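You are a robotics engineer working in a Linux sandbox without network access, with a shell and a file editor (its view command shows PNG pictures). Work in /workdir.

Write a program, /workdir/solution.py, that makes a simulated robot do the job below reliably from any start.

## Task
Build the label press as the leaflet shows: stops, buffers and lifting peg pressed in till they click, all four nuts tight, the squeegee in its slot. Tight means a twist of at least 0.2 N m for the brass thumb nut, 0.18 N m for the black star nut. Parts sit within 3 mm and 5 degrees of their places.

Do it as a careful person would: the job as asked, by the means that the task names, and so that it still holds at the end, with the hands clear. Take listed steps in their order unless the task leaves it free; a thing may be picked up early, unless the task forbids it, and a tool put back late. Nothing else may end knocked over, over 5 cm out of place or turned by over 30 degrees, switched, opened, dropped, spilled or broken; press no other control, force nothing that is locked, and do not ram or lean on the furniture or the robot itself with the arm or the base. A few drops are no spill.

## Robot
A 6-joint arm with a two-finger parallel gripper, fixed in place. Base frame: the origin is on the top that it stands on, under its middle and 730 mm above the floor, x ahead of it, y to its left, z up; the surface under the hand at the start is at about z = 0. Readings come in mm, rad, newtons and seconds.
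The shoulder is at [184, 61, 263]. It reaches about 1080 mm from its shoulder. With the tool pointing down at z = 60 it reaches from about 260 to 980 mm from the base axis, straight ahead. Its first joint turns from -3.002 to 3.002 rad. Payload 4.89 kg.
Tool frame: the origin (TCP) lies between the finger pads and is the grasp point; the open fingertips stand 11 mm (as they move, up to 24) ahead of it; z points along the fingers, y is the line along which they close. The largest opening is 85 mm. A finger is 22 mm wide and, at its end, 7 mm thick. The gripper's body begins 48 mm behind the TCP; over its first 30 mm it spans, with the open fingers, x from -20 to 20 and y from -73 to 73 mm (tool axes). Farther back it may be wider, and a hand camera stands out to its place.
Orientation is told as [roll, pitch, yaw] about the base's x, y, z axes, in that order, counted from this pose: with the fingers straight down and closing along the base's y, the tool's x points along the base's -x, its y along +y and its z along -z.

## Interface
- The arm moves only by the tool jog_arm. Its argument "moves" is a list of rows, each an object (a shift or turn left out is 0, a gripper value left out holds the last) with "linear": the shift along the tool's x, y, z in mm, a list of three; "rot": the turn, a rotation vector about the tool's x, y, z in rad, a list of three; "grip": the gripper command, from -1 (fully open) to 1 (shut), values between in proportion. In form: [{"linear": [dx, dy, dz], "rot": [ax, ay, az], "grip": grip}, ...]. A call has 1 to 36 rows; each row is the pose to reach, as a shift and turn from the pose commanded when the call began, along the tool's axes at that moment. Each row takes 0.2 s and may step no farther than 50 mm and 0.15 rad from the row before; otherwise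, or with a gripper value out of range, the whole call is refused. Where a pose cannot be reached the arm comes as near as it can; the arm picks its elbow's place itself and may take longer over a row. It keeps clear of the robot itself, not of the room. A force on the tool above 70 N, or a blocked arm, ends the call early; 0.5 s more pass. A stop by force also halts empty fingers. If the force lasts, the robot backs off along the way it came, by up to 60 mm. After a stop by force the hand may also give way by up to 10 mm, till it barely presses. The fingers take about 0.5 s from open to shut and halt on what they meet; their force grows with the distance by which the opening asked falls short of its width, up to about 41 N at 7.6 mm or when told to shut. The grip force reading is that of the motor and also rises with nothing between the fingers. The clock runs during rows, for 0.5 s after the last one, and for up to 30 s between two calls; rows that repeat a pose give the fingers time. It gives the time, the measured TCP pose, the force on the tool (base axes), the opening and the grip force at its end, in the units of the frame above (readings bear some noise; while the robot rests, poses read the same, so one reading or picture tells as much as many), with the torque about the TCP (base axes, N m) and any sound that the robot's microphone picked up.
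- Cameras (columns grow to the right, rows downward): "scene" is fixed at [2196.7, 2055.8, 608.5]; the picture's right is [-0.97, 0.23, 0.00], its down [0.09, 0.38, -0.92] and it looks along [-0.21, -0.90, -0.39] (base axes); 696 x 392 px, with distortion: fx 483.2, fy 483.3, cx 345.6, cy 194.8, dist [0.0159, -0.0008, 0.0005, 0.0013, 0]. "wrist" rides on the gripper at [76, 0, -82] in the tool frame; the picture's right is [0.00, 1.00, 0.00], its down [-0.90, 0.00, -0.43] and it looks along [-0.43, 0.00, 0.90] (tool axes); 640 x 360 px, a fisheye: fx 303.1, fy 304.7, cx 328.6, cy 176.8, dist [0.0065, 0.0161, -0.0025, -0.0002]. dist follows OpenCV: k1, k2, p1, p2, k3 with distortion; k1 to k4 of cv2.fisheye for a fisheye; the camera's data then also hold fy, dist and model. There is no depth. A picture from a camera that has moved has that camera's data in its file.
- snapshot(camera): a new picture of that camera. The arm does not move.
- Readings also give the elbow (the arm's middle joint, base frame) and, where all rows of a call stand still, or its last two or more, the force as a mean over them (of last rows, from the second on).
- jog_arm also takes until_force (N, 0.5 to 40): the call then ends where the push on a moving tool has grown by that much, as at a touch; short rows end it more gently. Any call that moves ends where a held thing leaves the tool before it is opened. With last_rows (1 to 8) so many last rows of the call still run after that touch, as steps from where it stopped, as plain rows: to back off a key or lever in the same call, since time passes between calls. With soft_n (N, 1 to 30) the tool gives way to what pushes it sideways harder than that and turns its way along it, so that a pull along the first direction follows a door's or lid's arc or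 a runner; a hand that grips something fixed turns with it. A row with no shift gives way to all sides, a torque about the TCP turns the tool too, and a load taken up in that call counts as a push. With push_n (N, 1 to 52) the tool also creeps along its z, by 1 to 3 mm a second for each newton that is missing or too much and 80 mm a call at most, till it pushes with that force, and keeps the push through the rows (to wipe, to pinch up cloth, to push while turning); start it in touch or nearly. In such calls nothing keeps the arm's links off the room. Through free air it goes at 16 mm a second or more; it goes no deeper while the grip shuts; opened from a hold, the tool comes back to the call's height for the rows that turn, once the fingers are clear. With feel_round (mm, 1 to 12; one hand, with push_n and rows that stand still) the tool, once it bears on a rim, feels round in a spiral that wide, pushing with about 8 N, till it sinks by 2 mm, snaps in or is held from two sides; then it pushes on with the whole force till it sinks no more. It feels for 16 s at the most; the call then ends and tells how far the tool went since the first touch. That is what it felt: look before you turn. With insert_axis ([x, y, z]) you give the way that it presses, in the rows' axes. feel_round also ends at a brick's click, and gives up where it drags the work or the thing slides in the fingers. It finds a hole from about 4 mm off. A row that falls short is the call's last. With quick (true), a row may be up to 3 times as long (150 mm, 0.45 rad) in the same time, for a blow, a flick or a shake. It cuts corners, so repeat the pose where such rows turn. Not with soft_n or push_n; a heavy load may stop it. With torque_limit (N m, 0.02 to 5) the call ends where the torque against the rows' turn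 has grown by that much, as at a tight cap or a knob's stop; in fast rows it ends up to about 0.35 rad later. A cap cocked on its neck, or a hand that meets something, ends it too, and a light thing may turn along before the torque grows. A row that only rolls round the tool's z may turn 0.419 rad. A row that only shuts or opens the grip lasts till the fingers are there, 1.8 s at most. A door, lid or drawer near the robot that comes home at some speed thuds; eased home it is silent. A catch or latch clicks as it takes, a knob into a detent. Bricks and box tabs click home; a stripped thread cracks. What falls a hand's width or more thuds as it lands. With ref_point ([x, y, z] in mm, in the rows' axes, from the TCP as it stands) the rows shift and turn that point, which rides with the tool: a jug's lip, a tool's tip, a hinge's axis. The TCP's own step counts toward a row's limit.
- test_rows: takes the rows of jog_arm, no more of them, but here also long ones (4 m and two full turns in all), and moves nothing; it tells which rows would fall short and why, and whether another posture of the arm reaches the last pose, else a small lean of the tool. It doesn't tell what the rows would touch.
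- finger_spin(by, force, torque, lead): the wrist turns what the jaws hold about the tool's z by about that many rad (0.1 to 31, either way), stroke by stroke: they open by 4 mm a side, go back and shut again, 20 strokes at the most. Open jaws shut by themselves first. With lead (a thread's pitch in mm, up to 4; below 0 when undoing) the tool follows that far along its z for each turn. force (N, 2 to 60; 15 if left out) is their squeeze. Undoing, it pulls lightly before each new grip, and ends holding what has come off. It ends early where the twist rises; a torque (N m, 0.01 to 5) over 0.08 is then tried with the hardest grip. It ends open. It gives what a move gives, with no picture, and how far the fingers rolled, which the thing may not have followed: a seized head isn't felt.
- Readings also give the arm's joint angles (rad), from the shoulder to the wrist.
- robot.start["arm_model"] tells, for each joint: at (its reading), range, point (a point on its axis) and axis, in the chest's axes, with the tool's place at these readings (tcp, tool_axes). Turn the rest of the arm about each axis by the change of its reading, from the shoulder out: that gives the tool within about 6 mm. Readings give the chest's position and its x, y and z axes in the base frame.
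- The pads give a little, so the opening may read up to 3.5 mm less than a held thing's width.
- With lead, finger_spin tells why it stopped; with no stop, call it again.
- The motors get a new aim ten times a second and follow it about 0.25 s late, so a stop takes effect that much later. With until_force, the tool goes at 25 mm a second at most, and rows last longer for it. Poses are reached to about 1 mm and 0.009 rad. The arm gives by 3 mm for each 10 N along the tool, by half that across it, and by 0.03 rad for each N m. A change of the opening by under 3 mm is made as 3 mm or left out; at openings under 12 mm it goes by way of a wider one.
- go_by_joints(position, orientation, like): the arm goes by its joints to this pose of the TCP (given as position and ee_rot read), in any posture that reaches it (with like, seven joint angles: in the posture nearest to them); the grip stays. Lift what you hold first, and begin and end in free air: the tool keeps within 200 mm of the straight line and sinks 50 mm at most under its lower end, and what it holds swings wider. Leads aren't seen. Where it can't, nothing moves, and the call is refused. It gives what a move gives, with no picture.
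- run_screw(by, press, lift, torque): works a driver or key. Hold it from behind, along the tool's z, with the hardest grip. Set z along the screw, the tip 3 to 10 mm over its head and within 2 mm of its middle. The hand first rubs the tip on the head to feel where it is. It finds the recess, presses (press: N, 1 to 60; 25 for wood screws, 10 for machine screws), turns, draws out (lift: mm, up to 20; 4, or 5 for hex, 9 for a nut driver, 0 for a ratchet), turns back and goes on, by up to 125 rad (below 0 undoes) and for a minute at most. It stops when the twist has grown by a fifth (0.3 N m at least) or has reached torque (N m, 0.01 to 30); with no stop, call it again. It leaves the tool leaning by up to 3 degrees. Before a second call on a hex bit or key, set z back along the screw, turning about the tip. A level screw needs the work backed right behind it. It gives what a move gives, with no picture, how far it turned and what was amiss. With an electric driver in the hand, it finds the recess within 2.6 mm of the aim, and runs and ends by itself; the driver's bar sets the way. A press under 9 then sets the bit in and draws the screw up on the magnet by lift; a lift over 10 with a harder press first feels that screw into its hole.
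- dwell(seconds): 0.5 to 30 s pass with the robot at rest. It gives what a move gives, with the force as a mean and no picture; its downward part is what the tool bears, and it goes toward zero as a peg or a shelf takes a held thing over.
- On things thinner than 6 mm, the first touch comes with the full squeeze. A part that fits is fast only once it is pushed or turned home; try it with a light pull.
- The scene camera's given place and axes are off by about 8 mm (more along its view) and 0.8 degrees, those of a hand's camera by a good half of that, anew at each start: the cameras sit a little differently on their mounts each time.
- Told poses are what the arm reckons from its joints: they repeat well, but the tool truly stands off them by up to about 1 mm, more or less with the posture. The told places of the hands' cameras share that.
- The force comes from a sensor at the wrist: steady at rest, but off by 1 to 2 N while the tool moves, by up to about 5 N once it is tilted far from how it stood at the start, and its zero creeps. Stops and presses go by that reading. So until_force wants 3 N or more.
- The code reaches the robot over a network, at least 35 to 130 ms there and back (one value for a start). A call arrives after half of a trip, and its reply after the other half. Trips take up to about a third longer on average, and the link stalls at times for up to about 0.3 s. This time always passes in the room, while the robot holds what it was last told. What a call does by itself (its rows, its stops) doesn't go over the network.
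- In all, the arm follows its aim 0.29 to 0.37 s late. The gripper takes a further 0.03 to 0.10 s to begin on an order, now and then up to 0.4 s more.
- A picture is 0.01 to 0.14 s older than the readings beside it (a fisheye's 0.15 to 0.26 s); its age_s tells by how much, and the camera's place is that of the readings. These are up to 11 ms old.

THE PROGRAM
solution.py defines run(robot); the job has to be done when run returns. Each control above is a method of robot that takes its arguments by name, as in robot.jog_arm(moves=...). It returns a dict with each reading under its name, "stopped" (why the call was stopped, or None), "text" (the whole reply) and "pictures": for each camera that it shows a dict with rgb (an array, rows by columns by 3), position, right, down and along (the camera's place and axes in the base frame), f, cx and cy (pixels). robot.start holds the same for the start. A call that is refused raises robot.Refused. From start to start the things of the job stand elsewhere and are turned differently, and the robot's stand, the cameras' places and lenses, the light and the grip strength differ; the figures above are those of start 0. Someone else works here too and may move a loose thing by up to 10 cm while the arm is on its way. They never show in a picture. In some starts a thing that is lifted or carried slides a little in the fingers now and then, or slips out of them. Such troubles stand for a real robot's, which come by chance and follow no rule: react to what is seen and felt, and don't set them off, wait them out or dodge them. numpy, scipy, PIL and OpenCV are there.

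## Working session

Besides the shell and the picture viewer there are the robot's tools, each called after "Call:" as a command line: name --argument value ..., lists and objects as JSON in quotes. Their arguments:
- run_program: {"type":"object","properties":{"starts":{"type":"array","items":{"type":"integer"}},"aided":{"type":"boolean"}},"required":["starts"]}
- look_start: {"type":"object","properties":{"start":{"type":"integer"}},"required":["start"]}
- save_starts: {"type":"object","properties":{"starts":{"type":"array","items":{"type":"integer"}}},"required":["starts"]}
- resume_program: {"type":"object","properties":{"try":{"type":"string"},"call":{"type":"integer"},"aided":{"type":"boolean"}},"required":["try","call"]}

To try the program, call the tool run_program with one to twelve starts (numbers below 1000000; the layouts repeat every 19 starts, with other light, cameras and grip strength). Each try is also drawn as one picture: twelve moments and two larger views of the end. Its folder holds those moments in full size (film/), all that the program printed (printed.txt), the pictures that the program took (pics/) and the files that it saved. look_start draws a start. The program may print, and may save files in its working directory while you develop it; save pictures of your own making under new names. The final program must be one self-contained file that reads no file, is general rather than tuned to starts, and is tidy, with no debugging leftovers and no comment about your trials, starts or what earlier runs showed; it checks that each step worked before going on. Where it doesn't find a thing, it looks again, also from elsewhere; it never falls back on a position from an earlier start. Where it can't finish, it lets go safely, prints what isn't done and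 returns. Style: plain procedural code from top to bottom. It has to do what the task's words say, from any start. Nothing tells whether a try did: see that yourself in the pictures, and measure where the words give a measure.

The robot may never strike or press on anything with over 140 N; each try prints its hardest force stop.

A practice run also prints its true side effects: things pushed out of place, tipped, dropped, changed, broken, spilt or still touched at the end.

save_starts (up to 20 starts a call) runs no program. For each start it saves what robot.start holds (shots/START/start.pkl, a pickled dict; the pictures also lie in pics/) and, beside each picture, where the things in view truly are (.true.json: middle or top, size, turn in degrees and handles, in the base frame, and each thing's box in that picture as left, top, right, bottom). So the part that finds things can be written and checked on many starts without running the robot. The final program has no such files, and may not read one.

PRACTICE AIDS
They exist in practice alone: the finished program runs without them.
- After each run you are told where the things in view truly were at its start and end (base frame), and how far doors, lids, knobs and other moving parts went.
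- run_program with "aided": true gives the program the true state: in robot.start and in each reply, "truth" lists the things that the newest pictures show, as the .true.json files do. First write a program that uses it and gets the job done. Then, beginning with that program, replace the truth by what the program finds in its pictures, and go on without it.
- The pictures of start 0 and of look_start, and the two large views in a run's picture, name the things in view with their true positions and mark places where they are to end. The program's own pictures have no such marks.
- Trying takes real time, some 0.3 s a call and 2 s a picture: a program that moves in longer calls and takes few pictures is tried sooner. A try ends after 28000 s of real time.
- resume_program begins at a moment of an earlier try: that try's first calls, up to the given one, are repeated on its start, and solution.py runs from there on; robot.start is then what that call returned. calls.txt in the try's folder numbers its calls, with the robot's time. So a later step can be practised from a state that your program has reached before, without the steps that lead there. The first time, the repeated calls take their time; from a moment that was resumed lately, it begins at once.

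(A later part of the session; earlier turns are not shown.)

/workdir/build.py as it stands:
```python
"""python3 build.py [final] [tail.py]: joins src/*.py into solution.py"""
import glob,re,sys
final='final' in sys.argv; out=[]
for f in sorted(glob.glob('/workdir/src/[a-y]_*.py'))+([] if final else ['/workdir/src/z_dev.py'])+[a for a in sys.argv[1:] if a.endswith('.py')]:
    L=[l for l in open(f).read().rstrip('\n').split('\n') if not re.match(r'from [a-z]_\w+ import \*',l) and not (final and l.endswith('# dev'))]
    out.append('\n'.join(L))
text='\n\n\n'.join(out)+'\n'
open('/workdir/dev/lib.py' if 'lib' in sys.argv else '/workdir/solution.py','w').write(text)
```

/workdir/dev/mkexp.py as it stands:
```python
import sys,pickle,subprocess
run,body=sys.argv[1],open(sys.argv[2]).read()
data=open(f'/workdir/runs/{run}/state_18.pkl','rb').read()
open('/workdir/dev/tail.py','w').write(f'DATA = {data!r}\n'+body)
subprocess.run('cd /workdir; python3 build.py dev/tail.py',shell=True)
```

```bash
cd /workdir; sed -i 's/^RADIUS = .*/RADIUS = 1.2/' dev/exp1.txt; python3 dev/mkexp.py 052_start113 dev/exp1.txt; tail -c 200 solution.py
```

```text
e', aside, 'x axis', tool()[:3, 0], 'touch', round(l0, 1), 'end', tool()[:3, 3] - over(0)[:3, 3], state['clicked'], state['reading']['finger_gap'], [(x['centre'], x['tilt']) for x in t])
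RADIUS = 1.2
```

Call:
resume_program --try "052_start113" --call 473 --aided true

```text
start 113: the program ran to its end; ended at 1558 s after 22 calls; force stops 0; side effects: lp lift is still touched; picture: runs/054_start113/film.png
truly, at the start (base frame, mm): press base middle [442.0, -339.0, 26.0], turned 90.0 degrees; blue shim middle [417.0, -129.0, 20.0], turned 90.0 degrees; white bearing block middle [317.0, -64.0, 16.0], turned -5.0 degrees; keeper plate middle [417.0, -9.0, 21.0], turned 90.0 degrees; blue shim middle [417.0, -69.0, 20.0], turned 90.0 degrees; white bearing block middle [330.0, 16.0, 16.0], turned 180.0 degrees; keeper plate middle [417.0, 51.0, 21.0], turned 90.0 degrees; hinge bar middle [529.0, -669.0, 31.0], turned 87.0 degrees; label screen middle [354.0, -728.0, 18.0], turned -116.0 degrees; orange clamp strip middle [596.0, -672.0, 21.0], turned 87.0 degrees; small squeegee middle [371.0, -557.0, 38.0], turned 87.0 degrees; red lay stop middle [524.0, -155.0, 16.0], turned -3.0 degrees; red lay stop middle [562.0, -105.0, 22.0], turned 90.0 degrees; red lay stop middle [562.0, -61.0, 22.0], turned 90.0 degrees; black buffer middle [562.0, -17.0, 23.0], turned 90.0 degrees; black buffer middle [562.0, 27.0, 23.0], turned 90.0 degrees
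truly, at the end (base frame, mm): press base middle [442.0, -338.0, 26.0], turned 89.0 degrees; blue shim middle [346.0, -438.0, 17.0], turned 89.0 degrees; white bearing block middle [346.0, -438.0, 26.0], turned 89.0 degrees; keeper plate middle [347.0, -236.0, 38.0], turned 90.0 degrees; white bearing block middle [347.0, -236.0, 26.0], turned 90.0 degrees; keeper plate middle [346.0, -437.0, 38.0], turned 89.0 degrees; hinge bar middle [364.0, -336.0, 41.0], turned 90.0 degrees; label screen middle [461.0, -337.0, 36.0], turned 90.0 degrees; orange clamp strip middle [378.0, -336.0, 49.0], turned 90.0 degrees; small squeegee middle [371.0, -557.0, 38.0], turned 87.0 degrees; brass thumb nut middle [324.0, -438.0, 50.0], turned 38.0 degrees; brass thumb nut middle [326.0, -236.0, 50.0], turned 48.0 degrees; black star nut middle [378.0, -381.0, 61.0], turned 46.0 degrees; black star nut middle [378.0, -291.0, 61.0], turned -4.0 degrees; yellow lifting peg middle [545.0, -337.0, 52.0], turned 5.0 degrees; fittings board middle [442.0, -39.0, 11.0], turned 90.0 degrees
truly, parts that move: white proof box left front ear turns from 90 (shut) to 0 (open) degrees: -0 at the start, -0 to -0 on the way, -0 at the end; white proof box front wall turns from 90 (shut) to 0 (open) degrees: -0 at the start, -0 to -0 on the way, -0 at the end; white proof box left side turns from 90 (shut) to 0 (open) degrees: 0 at the start, 0 to 0 on the way, 0 at the end
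TRIAL aside [-1.02 -0.63] x axis [-0.45  0.21  0.87] touch 7.3 end [-0.43 -0.26 -1.01] True 21.7 [([545.0, -337.0, 52.0], 1)]
```

Call:
resume_program --try "052_start113" --call 473 --aided true

```text
start 113: the program ran to its end; ended at 1557 s after 21 calls; force stops 0; side effects: lp lift is still touched; picture: runs/055_start113/film.png
truly, at the start (base frame, mm): press base middle [442.0, -339.0, 26.0], turned 90.0 degrees; blue shim middle [417.0, -129.0, 20.0], turned 90.0 degrees; white bearing block middle [317.0, -64.0, 16.0], turned -5.0 degrees; keeper plate middle [417.0, -9.0, 21.0], turned 90.0 degrees; blue shim middle [417.0, -69.0, 20.0], turned 90.0 degrees; white bearing block middle [330.0, 16.0, 16.0], turned 180.0 degrees; keeper plate middle [417.0, 51.0, 21.0], turned 90.0 degrees; hinge bar middle [529.0, -669.0, 31.0], turned 87.0 degrees; label screen middle [354.0, -728.0, 18.0], turned -116.0 degrees; orange clamp strip middle [596.0, -672.0, 21.0], turned 87.0 degrees; small squeegee middle [371.0, -557.0, 38.0], turned 87.0 degrees; red lay stop middle [524.0, -155.0, 16.0], turned -3.0 degrees; red lay stop middle [562.0, -105.0, 22.0], turned 90.0 degrees; red lay stop middle [562.0, -61.0, 22.0], turned 90.0 degrees; black buffer middle [562.0, -17.0, 23.0], turned 90.0 degrees; black buffer middle [562.0, 27.0, 23.0], turned 90.0 degrees
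truly, at the end (base frame, mm): press base middle [442.0, -338.0, 26.0], turned 89.0 degrees; blue shim middle [346.0, -438.0, 17.0], turned 89.0 degrees; white bearing block middle [346.0, -438.0, 26.0], turned 89.0 degrees; keeper plate middle [347.0, -236.0, 38.0], turned 90.0 degrees; white bearing block middle [347.0, -236.0, 26.0], turned 90.0 degrees; keeper plate middle [346.0, -437.0, 38.0], turned 89.0 degrees; hinge bar middle [364.0, -336.0, 41.0], turned 90.0 degrees; label screen middle [461.0, -337.0, 36.0], turned 90.0 degrees; orange clamp strip middle [378.0, -336.0, 49.0], turned 90.0 degrees; small squeegee middle [371.0, -557.0, 38.0], turned 87.0 degrees; brass thumb nut middle [324.0, -438.0, 50.0], turned 38.0 degrees; brass thumb nut middle [326.0, -236.0, 50.0], turned 48.0 degrees; black star nut middle [378.0, -381.0, 61.0], turned 46.0 degrees; black star nut middle [378.0, -291.0, 61.0], turned -4.0 degrees; yellow lifting peg middle [546.0, -337.0, 62.0], turned 6.0 degrees; fittings board middle [442.0, -39.0, 11.0], turned 90.0 degrees
truly, parts that move: white proof box left front ear turns from 90 (shut) to 0 (open) degrees: -0 at the start, -0 to -0 on the way, -0 at the end; white proof box front wall turns from 90 (shut) to 0 (open) degrees: -0 at the start, -0 to -0 on the way, -0 at the end; white proof box left side turns from 90 (shut) to 0 (open) degrees: 0 at the start, 0 to 0 on the way, 0 at the end
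TRIAL aside [ 1.   -0.66] x axis [-0.46  0.2   0.87] touch 9.0 end [ 0.84 -0.53  8.83] False 21.7 [([546.0, -337.0, 62.0], 4)]
```

Call:
resume_program --try "052_start113" --call 473 --aided true

```text
start 113: the program ran to its end; ended at 1560 s after 23 calls; force stops 0; side effects: lp lift is still touched; picture: runs/056_start113/film.png
truly, at the start (base frame, mm): press base middle [442.0, -339.0, 26.0], turned 90.0 degrees; blue shim middle [417.0, -129.0, 20.0], turned 90.0 degrees; white bearing block middle [317.0, -64.0, 16.0], turned -5.0 degrees; keeper plate middle [417.0, -9.0, 21.0], turned 90.0 degrees; blue shim middle [417.0, -69.0, 20.0], turned 90.0 degrees; white bearing block middle [330.0, 16.0, 16.0], turned 180.0 degrees; keeper plate middle [417.0, 51.0, 21.0], turned 90.0 degrees; hinge bar middle [529.0, -669.0, 31.0], turned 87.0 degrees; label screen middle [354.0, -728.0, 18.0], turned -116.0 degrees; orange clamp strip middle [596.0, -672.0, 21.0], turned 87.0 degrees; small squeegee middle [371.0, -557.0, 38.0], turned 87.0 degrees; red lay stop middle [524.0, -155.0, 16.0], turned -3.0 degrees; red lay stop middle [562.0, -105.0, 22.0], turned 90.0 degrees; red lay stop middle [562.0, -61.0, 22.0], turned 90.0 degrees; black buffer middle [562.0, -17.0, 23.0], turned 90.0 degrees; black buffer middle [562.0, 27.0, 23.0], turned 90.0 degrees
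truly, at the end (base frame, mm): press base middle [442.0, -338.0, 26.0], turned 89.0 degrees; blue shim middle [346.0, -438.0, 17.0], turned 89.0 degrees; white bearing block middle [346.0, -438.0, 26.0], turned 89.0 degrees; keeper plate middle [347.0, -236.0, 38.0], turned 90.0 degrees; white bearing block middle [347.0, -236.0, 26.0], turned 90.0 degrees; keeper plate middle [346.0, -437.0, 38.0], turned 89.0 degrees; hinge bar middle [364.0, -336.0, 41.0], turned 90.0 degrees; label screen middle [461.0, -336.0, 36.0], turned 90.0 degrees; orange clamp strip middle [378.0, -336.0, 49.0], turned 90.0 degrees; small squeegee middle [371.0, -557.0, 38.0], turned 87.0 degrees; black buffer middle [547.0, -279.0, 16.0], turned 71.0 degrees; brass thumb nut middle [324.0, -438.0, 50.0], turned 38.0 degrees; brass thumb nut middle [326.0, -236.0, 50.0], turned 48.0 degrees; black star nut middle [378.0, -381.0, 61.0], turned 46.0 degrees; black star nut middle [378.0, -291.0, 61.0], turned -3.0 degrees; yellow lifting peg middle [545.0, -336.0, 52.0], turned 6.0 degrees
truly, parts that move: white proof box left front ear turns from 90 (shut) to 0 (open) degrees: -0 at the start, -0 to -0 on the way, -0 at the end; white proof box front wall turns from 90 (shut) to 0 (open) degrees: -0 at the start, -0 to -0 on the way, -0 at the end; white proof box left side turns from 90 (shut) to 0 (open) degrees: 0 at the start, 0 to 0 on the way, 0 at the end
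TRIAL aside [-0.37  1.14] x axis [-0.45  0.21  0.87] touch 8.7 end [-0.39  0.48 -1.1 ] True 21.7 [([545.0, -336.0, 52.0], 1)]
```

Call:
resume_program --try "052_start113" --call 473 --aided true

```text
start 113: the program ran to its end; ended at 1558 s after 22 calls; force stops 0; side effects: lp lift is still touched; picture: runs/057_start113/film.png
truly, at the start (base frame, mm): press base middle [442.0, -339.0, 26.0], turned 90.0 degrees; blue shim middle [417.0, -129.0, 20.0], turned 90.0 degrees; white bearing block middle [317.0, -64.0, 16.0], turned -5.0 degrees; keeper plate middle [417.0, -9.0, 21.0], turned 90.0 degrees; blue shim middle [417.0, -69.0, 20.0], turned 90.0 degrees; white bearing block middle [330.0, 16.0, 16.0], turned 180.0 degrees; keeper plate middle [417.0, 51.0, 21.0], turned 90.0 degrees; hinge bar middle [529.0, -669.0, 31.0], turned 87.0 degrees; label screen middle [354.0, -728.0, 18.0], turned -116.0 degrees; orange clamp strip middle [596.0, -672.0, 21.0], turned 87.0 degrees; small squeegee middle [371.0, -557.0, 38.0], turned 87.0 degrees; red lay stop middle [524.0, -155.0, 16.0], turned -3.0 degrees; red lay stop middle [562.0, -105.0, 22.0], turned 90.0 degrees; red lay stop middle [562.0, -61.0, 22.0], turned 90.0 degrees; black buffer middle [562.0, -17.0, 23.0], turned 90.0 degrees; black buffer middle [562.0, 27.0, 23.0], turned 90.0 degrees
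truly, at the end (base frame, mm): press base middle [442.0, -338.0, 26.0], turned 89.0 degrees; blue shim middle [346.0, -438.0, 17.0], turned 89.0 degrees; white bearing block middle [346.0, -438.0, 26.0], turned 89.0 degrees; keeper plate middle [347.0, -236.0, 38.0], turned 90.0 degrees; white bearing block middle [347.0, -236.0, 26.0], turned 90.0 degrees; keeper plate middle [346.0, -437.0, 38.0], turned 89.0 degrees; hinge bar middle [364.0, -336.0, 41.0], turned 90.0 degrees; label screen middle [461.0, -337.0, 36.0], turned 90.0 degrees; orange clamp strip middle [378.0, -336.0, 49.0], turned 90.0 degrees; small squeegee middle [371.0, -557.0, 38.0], turned 87.0 degrees; black buffer middle [547.0, -279.0, 16.0], turned 71.0 degrees; brass thumb nut middle [324.0, -438.0, 50.0], turned 38.0 degrees; brass thumb nut middle [326.0, -236.0, 50.0], turned 48.0 degrees; black star nut middle [377.0, -381.0, 61.0], turned 46.0 degrees; black star nut middle [378.0, -291.0, 61.0], turned -4.0 degrees; yellow lifting peg middle [545.0, -337.0, 52.0], turned 7.0 degrees
truly, parts that move: white proof box left front ear turns from 90 (shut) to 0 (open) degrees: -0 at the start, -0 to -0 on the way, -0 at the end; white proof box front wall turns from 90 (shut) to 0 (open) degrees: -0 at the start, -0 to -0 on the way, -0 at the end; white proof box left side turns from 90 (shut) to 0 (open) degrees: 0 at the start, 0 to 0 on the way, 0 at the end
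TRIAL aside [-1.07 -0.55] x axis [-0.45  0.21  0.87] touch 7.2 end [-0.39  0.04 -0.79] True 21.3 [([545.0, -337.0, 52.0], 2)]
```

```bash
cd /workdir; ls; wc -l src/*; cat src/i_job.py
```

```text
__pycache__
build.py
dev
pics
runs
shots
solution.py
src
src_bak1
src_bak2
src_bak3
src_bak4
start0
      0 src/__pycache__
    169 src/a_geo.py
    117 src/b_kinds.py
    166 src/c_eye.py
    269 src/d_find.py
    102 src/e_arm.py
     77 src/f_move.py
    159 src/g_world.py
    232 src/h_plan.py
    358 src/i_job.py
     13 src/z_dev.py
   1662 total
from h_plan import *
# ---------------------------------------------------------------- handling a part

# The slack and the reaches with which a held part is measured: where it was gripped, or wherever it may have slid.
KEPT = (1, 1, 0.15, 0.006, 0.01, 0.006), (4, 2.5, 1.5)
SLID = (5, 1, 5, 0.02, 0.2, 0.02), (14, 9, 6, 4, 2.5, 1.5)


def measure(part, views, slack, reaches=(6, 4, 2.5, 1.5), axes=np.eye(3), least=SURE):
    """Correct a part's pose by some views; tells whether it is where it was."""
    seen = judge(views, part['kind'], part['pose'], slack, reaches, near(scenery(part), middle(part), 160), axes)
    note('   measure', part['kind'], seen['pose'][:3, 3] - part['pose'][:3, 3], turn_of(seen['pose'] @ inv(part['pose'])) * 1000, seen['score'], seen['share'], seen['contrast'])  # dev
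    is_there = (seen['score'] > least or seen['contrast'] > max(0.55, 1.7 * least)
                or PARTS[part['kind']][1] == 'light' and seen['share'] > 0.55)
    if is_there:
        part['pose'] = seen['pose']
    return is_there


def lower(T, force=5.0):
    """Go gently to T or till the hand meets something; tells how far it stayed above T."""
    go(T, pace=2, rest=1, until_force=force)
    return tool()[2, 3] - T[2, 3]


def rise(height):
    go(over_grip(tool(), height), pace=15, rest=1)


def is_held(plan):
    return -4.5 < state['reading']['finger_gap'] - plan['width'] < 2


def take(part, plan):
    """Grip a part where a last look shows it."""
    def pick(height):
        return over_grip(part['pose'] @ plan['grip'], plan['rise'] + height)

    part['pose'] = part['pose'] @ plan['spin']
    set_gap(plan['width'] + OPENING)
    top = corners(shape_of(part))[:, 2].max()
    above = top - corners(moved(finger_shape(plan['width'])[:2], pick(0)))[:, 2].min()
    travel(pick(above + 30))
    if not measure(part, [look()], (3, 3, 0.3, 0.02, 0.02, 0.08)):
        raise Mishap(f"the {part['kind']} is not where it was")
    go(pick(above + 3), pace=15, rest=0, until_force=10)
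    short = lower(pick(0), 6)
    note('   pick short', short, state['reading']['contact_force'])  # dev
    if short > 2.5:
        state['margin'] += 3
        raise Mishap(f"the fingers did not get down beside the {part['kind']}")
    if short > 0.8:
        rise(0.8)
    set_gap(0)
    note('   gap', state['reading']['finger_gap'], plan['width'], state['reading']['contact_force'])  # dev
    if not is_held(plan):
        raise Mishap(f"the fingers did not get the {part['kind']}")
    state['margin'] = 0
    state['held'] = {'part': part, 'hold': inv(tool()) @ part['pose'], 'from': tool(), **plan}


def held_points():
    return corners(moved(SHAPES[state['held']['part']['kind']], state['held']['hold']))


def follow_hand():
    """Bring the held part's pose up to date."""
    held = state['held']
    held['part']['pose'] = tool() @ held['hold']
    if not is_held(held):
        raise Mishap(f"the {held['part']['kind']} slipped out of the fingers")


def aim(group, host):
    """Measure the held part and what it goes on in one view; tells how far the part has slid in the fingers."""
    held, view = state['held'], look()
    part, axes = held['part'], tool()[:3, :3]
    follow_hand()
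    if not refit([view], group, host):
        raise Mishap(f"the {group[0]['kind']} is not where it was")
    expected = middle(part)
    others = near(scenery(part), expected, 160)
    kept, slid = (judge([view], part['kind'], part['pose'], *limits, others, axes) for limits in (KEPT, SLID))
    if slid['share'] > kept['share'] + 0.28:
        note('   slid', slid['pose'][:3, 3] - part['pose'][:3, 3], kept['share'], slid['share'])  # dev
        part['pose'] = slid['pose']
    if not measure(part, [view], *KEPT, axes, 0.2):
        raise Mishap(f"the {part['kind']} has shifted in the fingers")
    held['hold'] = inv(tool()) @ part['pose']
    return size(middle(part) - expected)


def correct_depth(error):
    """Take it that the held part is higher than was thought, on the line along which the camera saw it."""
    held = state['held']
    sight = unit(middle(held['part']) - apply(tool(), MOUNT[:3, 3]))
    held['hold'] = inv(tool()) @ shifted(held['part']['pose'], error * sight / min(sight[2], -0.5))


def fit_in(group, host):
    """Carry the held part to its place on a host that is one of a group, and lower it in."""
    held = state['held']
    kind, on_host = held['part']['kind'], inv(host['pose']) @ held['place'] @ held['turn']
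    entry, allowance = ENTRY[kind]
    depth = entry - 2.2 if kind in NUTS else held['lift']
    deep_enough = entry - 3 if kind in PEGS else max(depth + 1.2, allowance + 0.5)
    depth += 0.2 if held['lift'] > 0.2 and kind not in NUTS else -0.7

    def over(height, aside=(0, 0)):
        return shifted(host['pose'] @ on_host @ inv(held['hold']), (*aside, height))

    def left():
        return tool()[2, 3] - over(0)[2, 3]

    def sink(aside, height):
        go(over(entry + 2, aside), pace=6, until_force=10)
        lower(over(height, aside))
        follow_hand()

    travel(over(entry + 14), held_points())
    if kind in NUTS:  # A nut goes only a little way onto its stud, so the stud's tip is felt first.
        aim(group, host)
        sink(3 * tool()[:2, 1], entry - 5)
        note('   stud felt', left() - entry, state['reading']['contact_force'])  # dev
        if abs(entry + 0.5 - left()) > 0.7:
            correct_depth(entry + 0.5 - left())
        rise(14)
    rings = [radius * np.array([np.cos(angle), np.sin(angle)])
             for radius, count in ((1, 6), (2, 10)) for angle in np.arange(count) * 2 * np.pi / count]
    for attempt, aside in enumerate([(0, 0)] * 2 + rings):
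        if attempt < 2:
            aim(group, host)
        sink(aside, depth)
        note('   fit_in', attempt, aside, 'left', left(), 'depth', depth, state['reading']['contact_force'], state['reading']['moment'])  # dev
        if kind in PEGS and deep_enough < left() < entry + 1 and attempt < 2:
            call('jog_arm', moves=[{}] * 2, push_n=8, feel_round=3, insert_axis=(-tool()[2, :3]).tolist())
            note('   felt', tool()[:3, 3] - over(0)[:3, 3], state['reading']['contact_force'])  # dev
        if host['kind'] == 'screen' and left() < entry - 1.5:  # The lifting peg fits too tightly to slide in.
            push_down(32, over(depth + 0.5 if depth > 0 else -4)[2, 3])
        follow_hand()
        if left() < deep_enough + (4 if attempt and kind not in ROUND else 0):
            if kind in NUTS and aim(group, host) > 1.1:
                raise Mishap(f'the {kind} has slid in the fingers and may not be on its stud')
            return
        if left() > entry + 8:
            raise Mishap(f'something is in the way of the {kind}')
        if left() > entry + 1:
            correct_depth(entry - left())
        rise(max(entry - left(), 0) + (2 if attempt else 14))
    raise Mishap(f'the {kind} does not go in')


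def set_down(T):
    """Carry the held part to where the tool is at T, and lower it till it rests; tells how far it stayed above."""
    travel(shifted(T, 22 * Z), held_points())
    short = lower(T, 4)
    follow_hand()
    return short


def let_go():
    held, state['held'] = state['held'], None
    set_gap(held['width'] + OPENING)
    rise(45)


def tighten(nut):
    """Spin the held nut down its stud till it is tight."""
    start = tool()[2, 3]
    for _ in range(6):
        stopped = call('finger_spin', by=31, lead=PITCH[nut['kind']], torque=0.3)
        note('   spin', tool()[2, 3] - start, str(stopped)[:60])  # dev
        if stopped:
            break
    nut['pose'] = shifted(nut['pose'], (tool()[2, 3] - start) * Z)
    nut['tight'] = 'torque asked' in (stopped or '')


def touch(part):
    """Put the shut fingertips on the top of a part."""
    points = corners(shape_of(part))
    spot = np.r_[middle(part)[:2], points[:, 2].max()]
    poses = np.array([hand_pose(spot, yaw, lean) @ pose(-fingertip(0) * Z)
                      for yaw, lean in grid(np.arange(24) * np.pi / 12, (0, 0.25))])
    cost, _ = crowding(poses, np.zeros(len(poses)), height_maps(scenery(part, *things('leaflet'))), 2)
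    cost += 0.1 * size(poses[:, :3, 0] - tool()[:3, 0])
    T = next((poses[j] for j in np.argsort(cost) if np.isfinite(cost[j]) and route(tool(), shifted(poses[j], 8 * Z))), None)
    if T is None:
        raise Mishap(f"the fingertips cannot get at the {part['kind']}")
    set_gap(0)
    travel(shifted(T, 8 * Z))
    lower(shifted(T, -8 * Z), 4)


def push_down(limit, floor=0.0):
    """Push till there is a click, the force passes a limit or the tool is down at a floor; it gives way sideways
    so as not to cock a peg."""
    at_rest = np.array(state['reading']['contact_force'])
    for _ in range(18):
        force = state['reading']['contact_force'] - at_rest
        note('    press', force, tool()[:3, 3], state['clicked'])  # dev
        if state['clicked'] or force[2] > limit or tool()[2, 3] < floor or go(shifted(tool(), (*0.15 * force[:2], -2))):
            break
    go(shifted(tool(), 0.27 * max(state['reading']['contact_force'][2] - at_rest[2], 0) * Z), pace=4)


def press_in(peg):
    """Press a peg that stands in its hole till it clicks."""
    touch(peg)
    push_down(50)
    rise(45)
    if not state['clicked']:
        raise Mishap(f"the {peg['kind']} did not click")


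def nudge(part):
    """Draw a part with the fingertips to where it can be gripped."""
    shift = plan_nudge(part)
    touch(part)
    note('   nudge', shift, state['reading']['contact_force'], tool()[:3, 3])  # dev
    go(shifted(tool(), shift), pace=2, push_n=8)
    note('   nudged', state['reading']['contact_force'], tool()[:3, 3])  # dev
    rise(30)
    state['margin'] = 0
    search(part['kind'], middle(part) + shift)


# ---------------------------------------------------------------- the job

def is_at(part, goal):
    """Whether a part is at its place; a peg or a nut may still have to go down."""
    kind = part['kind']
    off = inv(goal) @ part['pose']
    turn = size(swing(Z, off[:3, 2])) if kind in ROUND else min(size(turn_of(off @ alike)) for alike in symmetries(kind))
    shift = off[:3, 3] if kind in ROUND else apply(inv(goal), middle(part)) - middle({'kind': kind, 'pose': np.eye(4)})
    return size(shift[:2]) < 2.8 and -4 < shift[2] < (9 if kind in ROUND else 4) and turn < (0.2 if kind in ROUND else 0.08)


def advance(part, host, place):
    """Take a part one move nearer to its place on its host."""
    kind, goal = part['kind'], host['pose'] @ pose(place)
    plan = plan_way(part, goal, 2) or plan_way(part, goal, 2, firmly=False)
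    note('  plan', describe(part), plan and ('goal' if plan['place'] is goal else plan['place'][:3, 3], plan['width'], plan['lift']))  # dev
    if plan is None:
        return nudge(part)
    was_there = is_at(part, goal)
    take(part, plan)
    if plan['place'] is goal:
        if not was_there:
            fit_in(press_so_far(), host)
        if kind in NUTS:
            tighten(part)
    elif kind in PEGS and plan['place'][2, 2] > 0.9:
        fit_in(things('fittings board'), things('fittings board')[0])
    elif set_down(shifted(plan['place'] @ plan['turn'] @ inv(state['held']['hold']), plan['lift'] * Z)) > 5:
        state['margin'] += 3
        raise Mishap(f'something is in the way of the {kind}')
    let_go()
    view = look()
    if plan['place'] is goal:
        refit([view], press_so_far())
    part['pose'] = (host['pose'] @ pose(place) if plan['place'] is goal else plan['place']) @ plan['turn']
    if not (measure(part, [view], (0.6, 0.6, 3, 0.02, 0.02, 0.02) if plan['place'] is goal else (3, 3, 0.3, 0.02, 0.02, 0.1))
            or kind in PEGS and measure(part, [view], (0.6, 0.6, 4, 0.1, 0.1, 0.02), (12, 8, 5, 3, 2, 1.5), least=0.5)):
        raise Mishap(f'the {kind} is not where it was put')


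def recover(part, attempt):
    """Put back what the hand holds and look where things are, from other sides and more widely as attempts mount up."""
    held, yaw = state.get('held'), (0, 1.6, -1.6)[attempt // 2 % 3]
    if held and is_held(held):
        set_down(held['from'])
    if held:
        part['pose'] = tool() @ held['hold']
        let_go()
    else:
        set_gap(state['reading']['finger_gap'] + 4)
    check_fixture(press_so_far())
    reach = span_of(part['kind']) + 45
    views = look_over(middle(part), (reach, reach), max(2.3 * reach, 175), yaw)
    if not measure(part, views, (2, 2, 2, 0.05, 0.05, 0.05), least=0.45):
        search(part['kind'], middle(part), views)
    if state['margin'] or attempt % 4 == 3:
        survey_board(next(name for name in BOARDS if part['kind'] in BOARDS[name][0]), yaw)


def do_step(kind, host_kind, place):
    """Bring a part to its place and make it fast there; tells whether that was done."""
    host = next(thing for thing in press_so_far() if thing['kind'] == host_kind)
    part, state['clicked'], upset = {'kind': kind, 'pose': pose((*BENCH[0], 0))}, False, False

    def promise(thing):
        is_in_the_way = size(middle(thing) - goal[:3, 3]) < 70
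        return 9 * is_at(thing, goal) + 4 * is_in_the_way + thing['pose'][2, 2] + thing['score']

    for attempt in range(16):
        try:
            if upset or not loose(kind):
                recover(part, attempt)
            upset, goal = False, host['pose'] @ pose(place)
            if not loose(kind):
                return False
            part = max(loose(kind), key=promise)
            if not is_at(part, goal) or kind in NUTS and not part.get('tight'):
                advance(part, host, place)
                continue
            if kind in PEGS and not state['clicked']:
                press_in(part)
            if kind in PEGS + HINGED:
                part['pose'] = goal
            elif kind not in NUTS:
                part['pose'] = shifted(part['pose'], (middle({'kind': kind, 'pose': goal}) - middle(part)) * Z)
            part['built'] = True
            return True
        except Mishap as mishap:
            print(f'{kind}: {mishap}')
            note('  MISHAP', mishap)  # dev
            upset = True
    return False


def centre_hinge():
    """Slide what turns with the hinge to the middle of its play."""
    base, strip = things('base')[0], things('strip')[0]
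    for _ in range(3):
        off = np.mean([apply(inv(base['pose']), middle(thing))[1] for thing in things('hinge bar', 'screen')])
        note('  hinge off', [apply(inv(base['pose']), middle(thing))[:2] for thing in things('hinge bar', 'screen')])  # dev
        plan = abs(off) > 1.2 and plan_move(strip, plan_picks(strip), strip['pose'], 0.6)
        if not plan:
            return
        take(strip, plan)
        go(shifted(tool(), -off * base['pose'][:3, 1]), pace=1)
        let_go()
        refit([look()], press_so_far())


def run(robot):
    state.update(robot=robot, reading=robot.start, things=[])
    done = 0
    try:
        survey()
        for step in STEPS:
            note('STEP', done, step); save(done)  # dev
            if not do_step(*step):
                break
            done += 1
        else:
            centre_hinge()
    except Mishap as mishap:
        print(mishap)
    if state.get('held'):
        lower(shifted(tool(), -tool()[2, 3] * Z))
        let_go()
    set_gap(state['reading']['finger_gap'] + OPENING)
    go(raised(tool(), height=150), pace=20)
    for thing in press_so_far(): note('final', thing['kind'], apply(inv(things('base')[0]['pose']), thing['pose'][:3, 3]))  # dev
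    print('The press is built.' if done == len(STEPS) else 'Not done: ' + ', '.join(step[0] for step in STEPS[done:]))
    note('END', done)  # devwc: src/__pycache__: Is a directory
```

```bash
cd /workdir; cat src/b_kinds.py src/e_arm.py src/f_move.py
```

```text
from a_geo import *
# ---------------------------------------------------------------- the things of the job

DECK = 14.0
ROUNDING = {'rounded box': 3.5, 'rounded rod': 1.5}
PEG_HOLES = [(-28, -25), (-28, 25), (30, -53), (104, -60), (104, 60)]
RACK_HOLES = [(120, 44 * k - 110) for k in range(6)]
SIDES = (-1, 1)
LEAFLET_LEAN = pose(turn=(0, -0.465, 0))
TABLE = [box(-540, 210, -600, 600, -25, 0)]


def plate(thickness):
    return [box(-33, 33, -13, 13, 0, thickness)] + [hole(22 * k, 0, 0, thickness, 4.6) for k in SIDES]


def knob(radius, bore):
    return [rod(0, 0, 6, 16, radius), rod(0, 0, 0, 6, 7), hole(0, 0, 0, 16, bore)]


def trough(x0, x1, y0, y1, z0, z1, wall, end):
    return [box(x0, x1, y0, y0 + wall, z0, z1), box(x0, x1, y1 - wall, y1, z0, z1),
            box(x0, x0 + end, y0 + wall, y1 - wall, z0, z1), box(x1 - end, x1, y0 + wall, y1 - wall, z0, z1)]


SHAPES = {
    'base': [box(-135, 135, -125, 125, 2, DECK), box(-20, 75, -45, 45, DECK, 24)]
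    + trough(14.4, 115.6, 98.4, 115.6, DECK, 28, 5, 4) + [hole(x, y, 4, DECK, 4.05) for x, y in PEG_HOLES]
    + [solid for k in SIDES for solid in (box(-68, -54, 55 * k, 75 * k, DECK, 18.5),
                                          rod(-117, 101 * k, DECK, 51.2, 3.8), rod(-73, 101 * k, DECK, 45, 3.5))],
    'fittings board': [box(-150, 150, -135, 135, 0, 9), box(105, 135, -130, 130, 9, 21),
                       box(-51, -43, -115, 115, 9, 17), box(-7, 1, -115, 115, 9, 17)]
    + [hole(x, y, 9, 21, 4.6) for x, y in RACK_HOLES],
    'screen board': [box(-170, 170, -135, 135, 0, 9)] + trough(-131, -29, 96, 114, 9, 23, 5.2, 4)
    + [box(134, 166, 56 * k, 64 * k, 9, 17) for k in SIDES],
    'leaflet': moved([box(-3, 0, -210, 210, 0, 304)], LEAFLET_LEAN),
    'stop': [rod(0, 0, 0, 11, 6.85), rod(0, 0, -8.7, 0, 3.6)],
    'buffer': [rod(0, 0, 0, 13, 9, 'rounded rod'), rod(0, 0, -8.7, 0, 3.7)],
    'lifting peg': [rod(0, 0, 11.7, 23.7, 11, 'rounded rod'), rod(0, 0, 0, 11.7, 7.5), rod(0, 0, -9.5, 0, 3.8)],
    'shim': plate(5),
    'keeper': plate(8),
    'block': [box(4.5 * k, 33 * k, -13, 13, 0, 14.8) for k in SIDES] + [box(-4.5, 4.5, -13, 13, 0, 6)]
    + [hole(22 * k, 0, 0, 14.8, 4.6) for k in SIDES],
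    'hinge bar': [box(-9.7, 9.7, -85, 85, 0, 19.7), box(9.7, 45, -85, 85, 0, 8)] + [rod(31, 45 * k, 8, 43.3, 3) for k in SIDES]
    + moved([rod(0, 10.3, -110.5, -85, 3.6), rod(0, 10.3, 85, 110.5, 3.6)], pose(turn=(np.pi / 2, 0, 0))),
    'thumb nut': knob(12.7, 4.1),
    'star nut': knob(12.6, 3.1),
    'screen': [box(-73, 73, -63, 63, 0, 1)] + trough(-95, 95, -85, 85, 0, 18, 22, 22)
    + [hole(-84, 45 * k, 0, 18, 3.6) for k in SIDES] + [hole(84, 0, 0, 18, 4.1)],
    'strip': [box(-10, 10, -75, 75, 0, 8)] + [hole(0, 45 * k, 0, 8, 3.55) for k in SIDES],
    'squeegee': [box(-45, 45, -8, 8, 17.5, 58, 'rounded box'), box(-45, 45, -2.9, 2.9, 0, 17.5)],
}

# How many there are of each part, and its colour.
PARTS = {'stop': (3, 'red'), 'buffer': (2, 'dark'), 'shim': (2, 'blue'), 'block': (2, 'light'),
         'hinge bar': (1, 'light'), 'keeper': (2, 'light'), 'thumb nut': (2, 'yellow'), 'screen': (1, 'purple'),
         'strip': (1, 'orange'), 'star nut': (2, 'dark'), 'lifting peg': (1, 'yellow'), 'squeegee': (1, 'tan')}
PEGS = ('stop', 'buffer', 'lifting peg')
NUTS = ('thumb nut', 'star nut')
ROUND = PEGS + NUTS
HINGED = ('hinge bar', 'screen', 'strip', 'star nut', 'lifting peg')
PITCH = {'thumb nut': 1.25, 'star nut': 1.0}

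# The things that show their colour only in part: the colour, where it shows, and what covers it.
MARKS = {'base': ('green', SHAPES['base'][:1], SHAPES['base'][1:6]),
         'fittings board': ('brown', SHAPES['fittings board'][:1], []),
         'screen board': ('brown', SHAPES['screen board'][:1], []),
         'screen': ('purple', SHAPES['screen'][:1], []),
         'squeegee': ('tan', SHAPES['squeegee'][:1], [])}

# The turns that take a part from upright to the other ways in which it can come to rest.
ON_END, ON_SIDE, UPSIDE_DOWN = (0, np.pi / 2, 0), (np.pi / 2, 0, 0), (np.pi, 0, 0)
ON_SHANK = (0, 1.1, 0)
TUMBLES = {**{kind: (ON_END, UPSIDE_DOWN) for kind in NUTS}, **{kind: (ON_END, UPSIDE_DOWN, ON_SHANK) for kind in PEGS},
           'block': (ON_SIDE, UPSIDE_DOWN), 'keeper': (ON_SIDE,), 'strip': (ON_END,), 'squeegee': (ON_SIDE, ON_END)}

# The steps in the leaflet's order: the part, the thing that it goes on, and its place on that thing.
STEPS = (
    [('stop', 'base', (x, y, DECK)) for x, y in PEG_HOLES[:3]]
    + [('buffer', 'base', (x, y, DECK)) for x, y in PEG_HOLES[3:]]
    + [('shim', 'base', (-95, 101 * k, DECK)) for k in SIDES]
    + [('block', 'base', (-95, 101 * k, 19)) for k in SIDES]
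    + [('hinge bar', 'base', (-95, 0, 18.7))]
    + [('keeper', 'base', (-95, 101 * k, 33.8)) for k in SIDES]
    + [('thumb nut', 'base', (-117, 101 * k, 41.8)) for k in SIDES]
    + [('screen', 'hinge bar', (115, 0, 8)), ('strip', 'hinge bar', (31, 0, 26))]
    + [('star nut', 'hinge bar', (31, 45 * k, 34)) for k in SIDES]
    + [('lifting peg', 'screen', (84, 0, 18)), ('squeegee', 'base', (65, 107, DECK))]
)

# For each part: how high over its place it first meets the press, and from how high it may be left to slide home.
ENTRY = {'stop': (8.7, 5), 'buffer': (8.7, 5), 'lifting peg': (9.5, 5.5), 'shim': (37.2, 3), 'block': (32.2, 2),
         'hinge bar': (15, 0), 'keeper': (17.4, 2), 'thumb nut': (9.4, 0), 'screen': (35.3, 0), 'strip': (17.3, 1),
         'star nut': (9.4, 0), 'squeegee': (14, 0)}


def bottom(kind, T):
    """The height of what a part rests on; a peg that stands upright rests on its shoulder."""
    return T[2, 3] if kind in PEGS and T[2, 2] > 0.9 else corners(moved(SHAPES[kind], T))[:, 2].min()


def rests(kind):
    """The poses in which a thing can rest on the level z = 0, the upright one first."""
    tumbled = [pose(turn=turn) for turn in TUMBLES.get(kind, ())]
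    return [np.eye(4)] + [shifted(T, -bottom(kind, T) * Z) for T in tumbled]


def span_of(kind):
    return size(corners(SHAPES[kind])[:, :2]).max()


def middle(thing):
    return apply(thing['pose'], SHAPES[thing['kind']][0][1][:3, 3] * Z)


def shape_of(*group):
    return [solid for thing in group for solid in moved(SHAPES[thing['kind']], thing['pose'])]
from d_find import *
# ---------------------------------------------------------------- arm

DOWN = np.diag([-1.0, 1, -1, 1])
FOOT = np.array([60.0, 0, 263])


class Mishap(Exception):
    """A step went otherwise than planned."""


def arm_at(T):
    """For tool poses: whether the arm reaches each, its last joint's angle there, and points along its links."""
    along = T[..., :3, 2]
    wrist3 = T[..., :3, 3] - 242 * along
    level = (wrist3 - FOOT) * (1, 1, 0)
    sine = np.minimum(134 / size(level), 0.99)[..., None]
    out = np.sqrt(1 - sine ** 2) * unit(level) - sine * np.cross(Z, unit(level))
    side = np.cross(Z, out)
    link = unit(np.cross(along, side))
    wrist2 = wrist3 - 100 * link
    wrist1 = wrist2 - 127 * side
    far, high = dot(wrist1 - FOOT, out), wrist1[..., 2] - FOOT[2]
    span = np.hypot(far, high)
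    roll = np.arctan2(dot(np.cross(-link, T[..., :3, 0]), along), dot(-link, T[..., :3, 0]))
    slope = np.arctan2(high, far) + np.arccos(np.clip((425 ** 2 + span ** 2 - 392 ** 2) / (2 * 425 * span), -1, 1))
    elbow = FOOT + 7 * side + 425 * (np.cos(slope)[..., None] * out + np.sin(slope)[..., None] * Z)
    forearm = np.linspace(elbow, wrist1, 12, axis=-2)
    housings = (wrist1 - 20 * side, wrist2), (wrist2 - 28 * link, wrist3 + 10 * link), (wrist3 - 20 * along, wrist3 + 100 * along)
    wrist = [np.linspace(*ends, 5, axis=-2) for ends in housings]
    camera_gap = size(forearm - (T[..., :3, :] @ (96, 0, -110, 1))[..., None, :]).min(-1)
    reached = ((size(level) > 200) & (span > 165) & (span < 790) & (far > np.where(high < -35, 290, 20))
               & (np.abs(roll) < 2.85) & (dot(along, side) > -0.73) & (camera_gap > 72) & (elbow[..., 0] > -85))
    return reached, roll, np.concatenate([forearm[..., 4:, :], *wrist], -2)


def hand_pose(position, yaw, lean=0.0):
    """The tool with its fingers down, turned by yaw and leaning about the line along which they close."""
    return flat(*position, yaw) @ pose(turn=(0, lean, 0)) @ DOWN


def tool():
    reading = state['reading']
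    return pose(reading['position'], Rotation.from_euler('xyz', reading['ee_rot']).as_rotvec()) @ DOWN


def call(control, **arguments):
    """Use one of the robot's controls; tells why it was stopped, or None."""
    try:
        state['reading'] = getattr(state['robot'], control)(**arguments)
    except state['robot'].Refused as refusal:
        raise Mishap(f'the robot refused: {refusal}') from None
    state['calls'] = state.get('calls', 0) + 1  # dev
    if state['reading']['stopped']: note('   stopped', control, state['reading']['stopped'], state['reading']['position'], state['reading']['contact_force'])  # dev
    state['clicked'] = state.get('clicked') or 'snap' in state['reading']['text']
    return state['reading']['stopped']


def lean_and_yaw(T):
    """Split a tool's orientation into a lean, as a level rotation vector, and a yaw within the wrist's range."""
    lean, expected = swing(-Z, T[:3, 2]), np.arctan2(T[1, 3], T[0, 3] - FOOT[0]) - 0.3 - arm_at(T)[1]
    return lean, expected + wrap(yaw_of(pose(turn=-lean) @ T @ DOWN) - expected)


def path(stations, pace):
    """Poses along straight lines through the stations, at most pace apart."""
    poses = stations[:1]
    for start, end in zip(stations, stations[1:]):
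        (lean0, yaw0), (lean1, yaw1) = lean_and_yaw(start), lean_and_yaw(end)
        shift, turn = end[:3, 3] - start[:3, 3], np.hypot(size(lean1 - lean0), yaw1 - yaw0)
        count = int(np.ceil(max(size(shift) / pace, turn / 0.135, 1)))
        poses += [pose(start[:3, 3] + t * shift, lean0 + t * (lean1 - lean0)) @ flat(0, 0, 0, yaw0 + t * (yaw1 - yaw0)) @ DOWN
                  for t in np.arange(1, count + 1) / count]
    return poses


def go(*targets, pace=45.0, rest=2, **options):
    """Move through the targets in straight lines; tells why the move was stopped, or None."""
    poses = path([tool(), *targets], pace)
    poses += poses[-1:] * rest
    for first in range(0, len(poses) - 1, 36):
        moves = [inv(poses[first]) @ T for T in poses[first + 1:first + 37]]
        if call('jog_arm', moves=[{'linear': M[:3, 3].tolist(), 'rot': turn_of(M).tolist()} for M in moves], **options):
            return state['reading']['stopped']
    return None


def set_gap(gap):
    call('jog_arm', moves=[{'grip': float(np.clip(1 - gap / 42.5, -1, 1))}] * 2)
    return state['reading']['finger_gap']


def look():
    picture = state['robot'].snapshot(camera='wrist')['pictures']['wrist']
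    state['calls'], state['pics'] = state.get('calls', 0) + 1, state.get('pics', 0) + 1  # dev
    return make_view(picture, tool(), state['reading']['finger_gap'])


def aimed(eye, point, yaw):
    """The tool's pose that puts the camera at eye, with a point in the middle of what the fingers leave of its view."""
    T = pose(turn=swing(-Z, unit(point - eye))) @ hand_pose((0, 0, 0), yaw, 0.3)
    return shifted(T, eye - apply(T, MOUNT[:3, 3]))
from e_arm import *
# ---------------------------------------------------------------- moving clear of things

CRUISE = 78.0
LINK = 40.0
LINK_HEIGHTS = np.repeat((78, 44), (13, 10))  # How far the points along the arm stay over things; the wrist bulges.
HAND_OUTLINE = skin(HAND_BODY + finger_shape(85)[:2], 45)
OUTLOOK = np.array([450.0, -420, 480])


def things(*kinds):
    return [thing for thing in state['things'] if thing['kind'] in kinds]


def scenery(*but):
    """The shapes of all that is known on the table, but for some things."""
    return shape_of(*(thing for thing in state['things'] if not any(thing is other for other in but)))


def room(points):
    """For sets of points, how near each set comes to the leaflet, its stand, or the wall at the table's end."""
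    stand = moved([box(-3, 0, -210, 210, 0, 297)], LEAFLET_LEAN) + [box(-200, -133, -210, 210, 0, 265)]
    shape = [solid for leaflet in things('leaflet') for solid in moved(stand, leaflet['pose'])]
    if 'table' in state:
        shape += moved([box(-1000, 1000, -1500, -620, 0, 1500)], state['table'])
    return distances(shape, points.reshape(-1, 3)).min(0).reshape(points.shape[:-1]).min(-1, initial=1e3)


def is_free(T, load=()):
    """Whether the arm reaches T with the hand, what it carries and its own links well clear of the leaflet and the wall."""
    reached, _, links = arm_at(T)
    points = apply(T, np.r_[HAND_OUTLINE, np.reshape(load, (-1, 3))])
    return reached and room(points) > 12 and room(links) > LINK + 10 and links[:, 2].min() > CRUISE + LINK


def raised(T, load=(), height=CRUISE):
    """The pose straight above T at which the hand and its load clear a height."""
    points = apply(T, np.r_[corners(HAND_BODY + finger_shape(0) + finger_shape(85)), np.reshape(load, (-1, 3))])
    return shifted(T, max(height - points[:, 2].min(), 0) * Z)


def route(start, target, load=()):
    """The stations of a way up from start, across, and down to the target, or None."""
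    for height in CRUISE + np.array([0, 25, 55, 100, 160, 230]):
        first, last = raised(start, load, height), raised(target, load, height)
        yaw = (lean_and_yaw(first)[1] + lean_and_yaw(last)[1]) / 2
        outside = raised(hand_pose((530, (first[1, 3] + last[1, 3]) / 2, 0), yaw), load, height)
        for stations in ([first, last], [first, outside, last]):
            way = [raised(T, load, height) for T in path(stations, 40)]
            if all(is_free(T, load) for T in way[1:]):
                return way + [target]
    return None


def travel(target, load=(), tolerance=5):
    stations = route(tool(), target, load)
    if stations is None:
        raise Mishap('there is no free way')
    if size(tool()[:3, 3] - stations[0][:3, 3]) > 3 and go(stations[0], pace=20, rest=0):
        raise Mishap('the hand was stopped as it rose')
    last_leg = size(target[:3, 3] - stations[-2][:3, 3]) > 3
    if go(*stations[1:-1], rest=0 if last_leg else 2) or last_leg and go(target, pace=15):
        raise Mishap('the hand was stopped on its way')
    if size(tool()[:3, 3] - target[:3, 3]) > tolerance:
        raise Mishap('the arm fell short')


def look_from(eye, point, yaw):
    """A view of a point from eye, or from nearer the middle of the table if need be, with the hand turned near a yaw."""
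    eye, point = np.array(eye, float), np.array(point, float)
    for inward in (0, 0.12, 0.25, 0.4, 0.6, 0.8):
        for turn in sorted(np.arange(-6, 6) * np.pi / 6, key=abs):
            T = aimed(eye + inward * (OUTLOOK - eye), point, yaw + turn)
            if is_free(T) and raised(T)[2, 3] == T[2, 3] and route(tool(), T):
                travel(T, tolerance=150)
                return look()
    raise Mishap('no place to look from')
```

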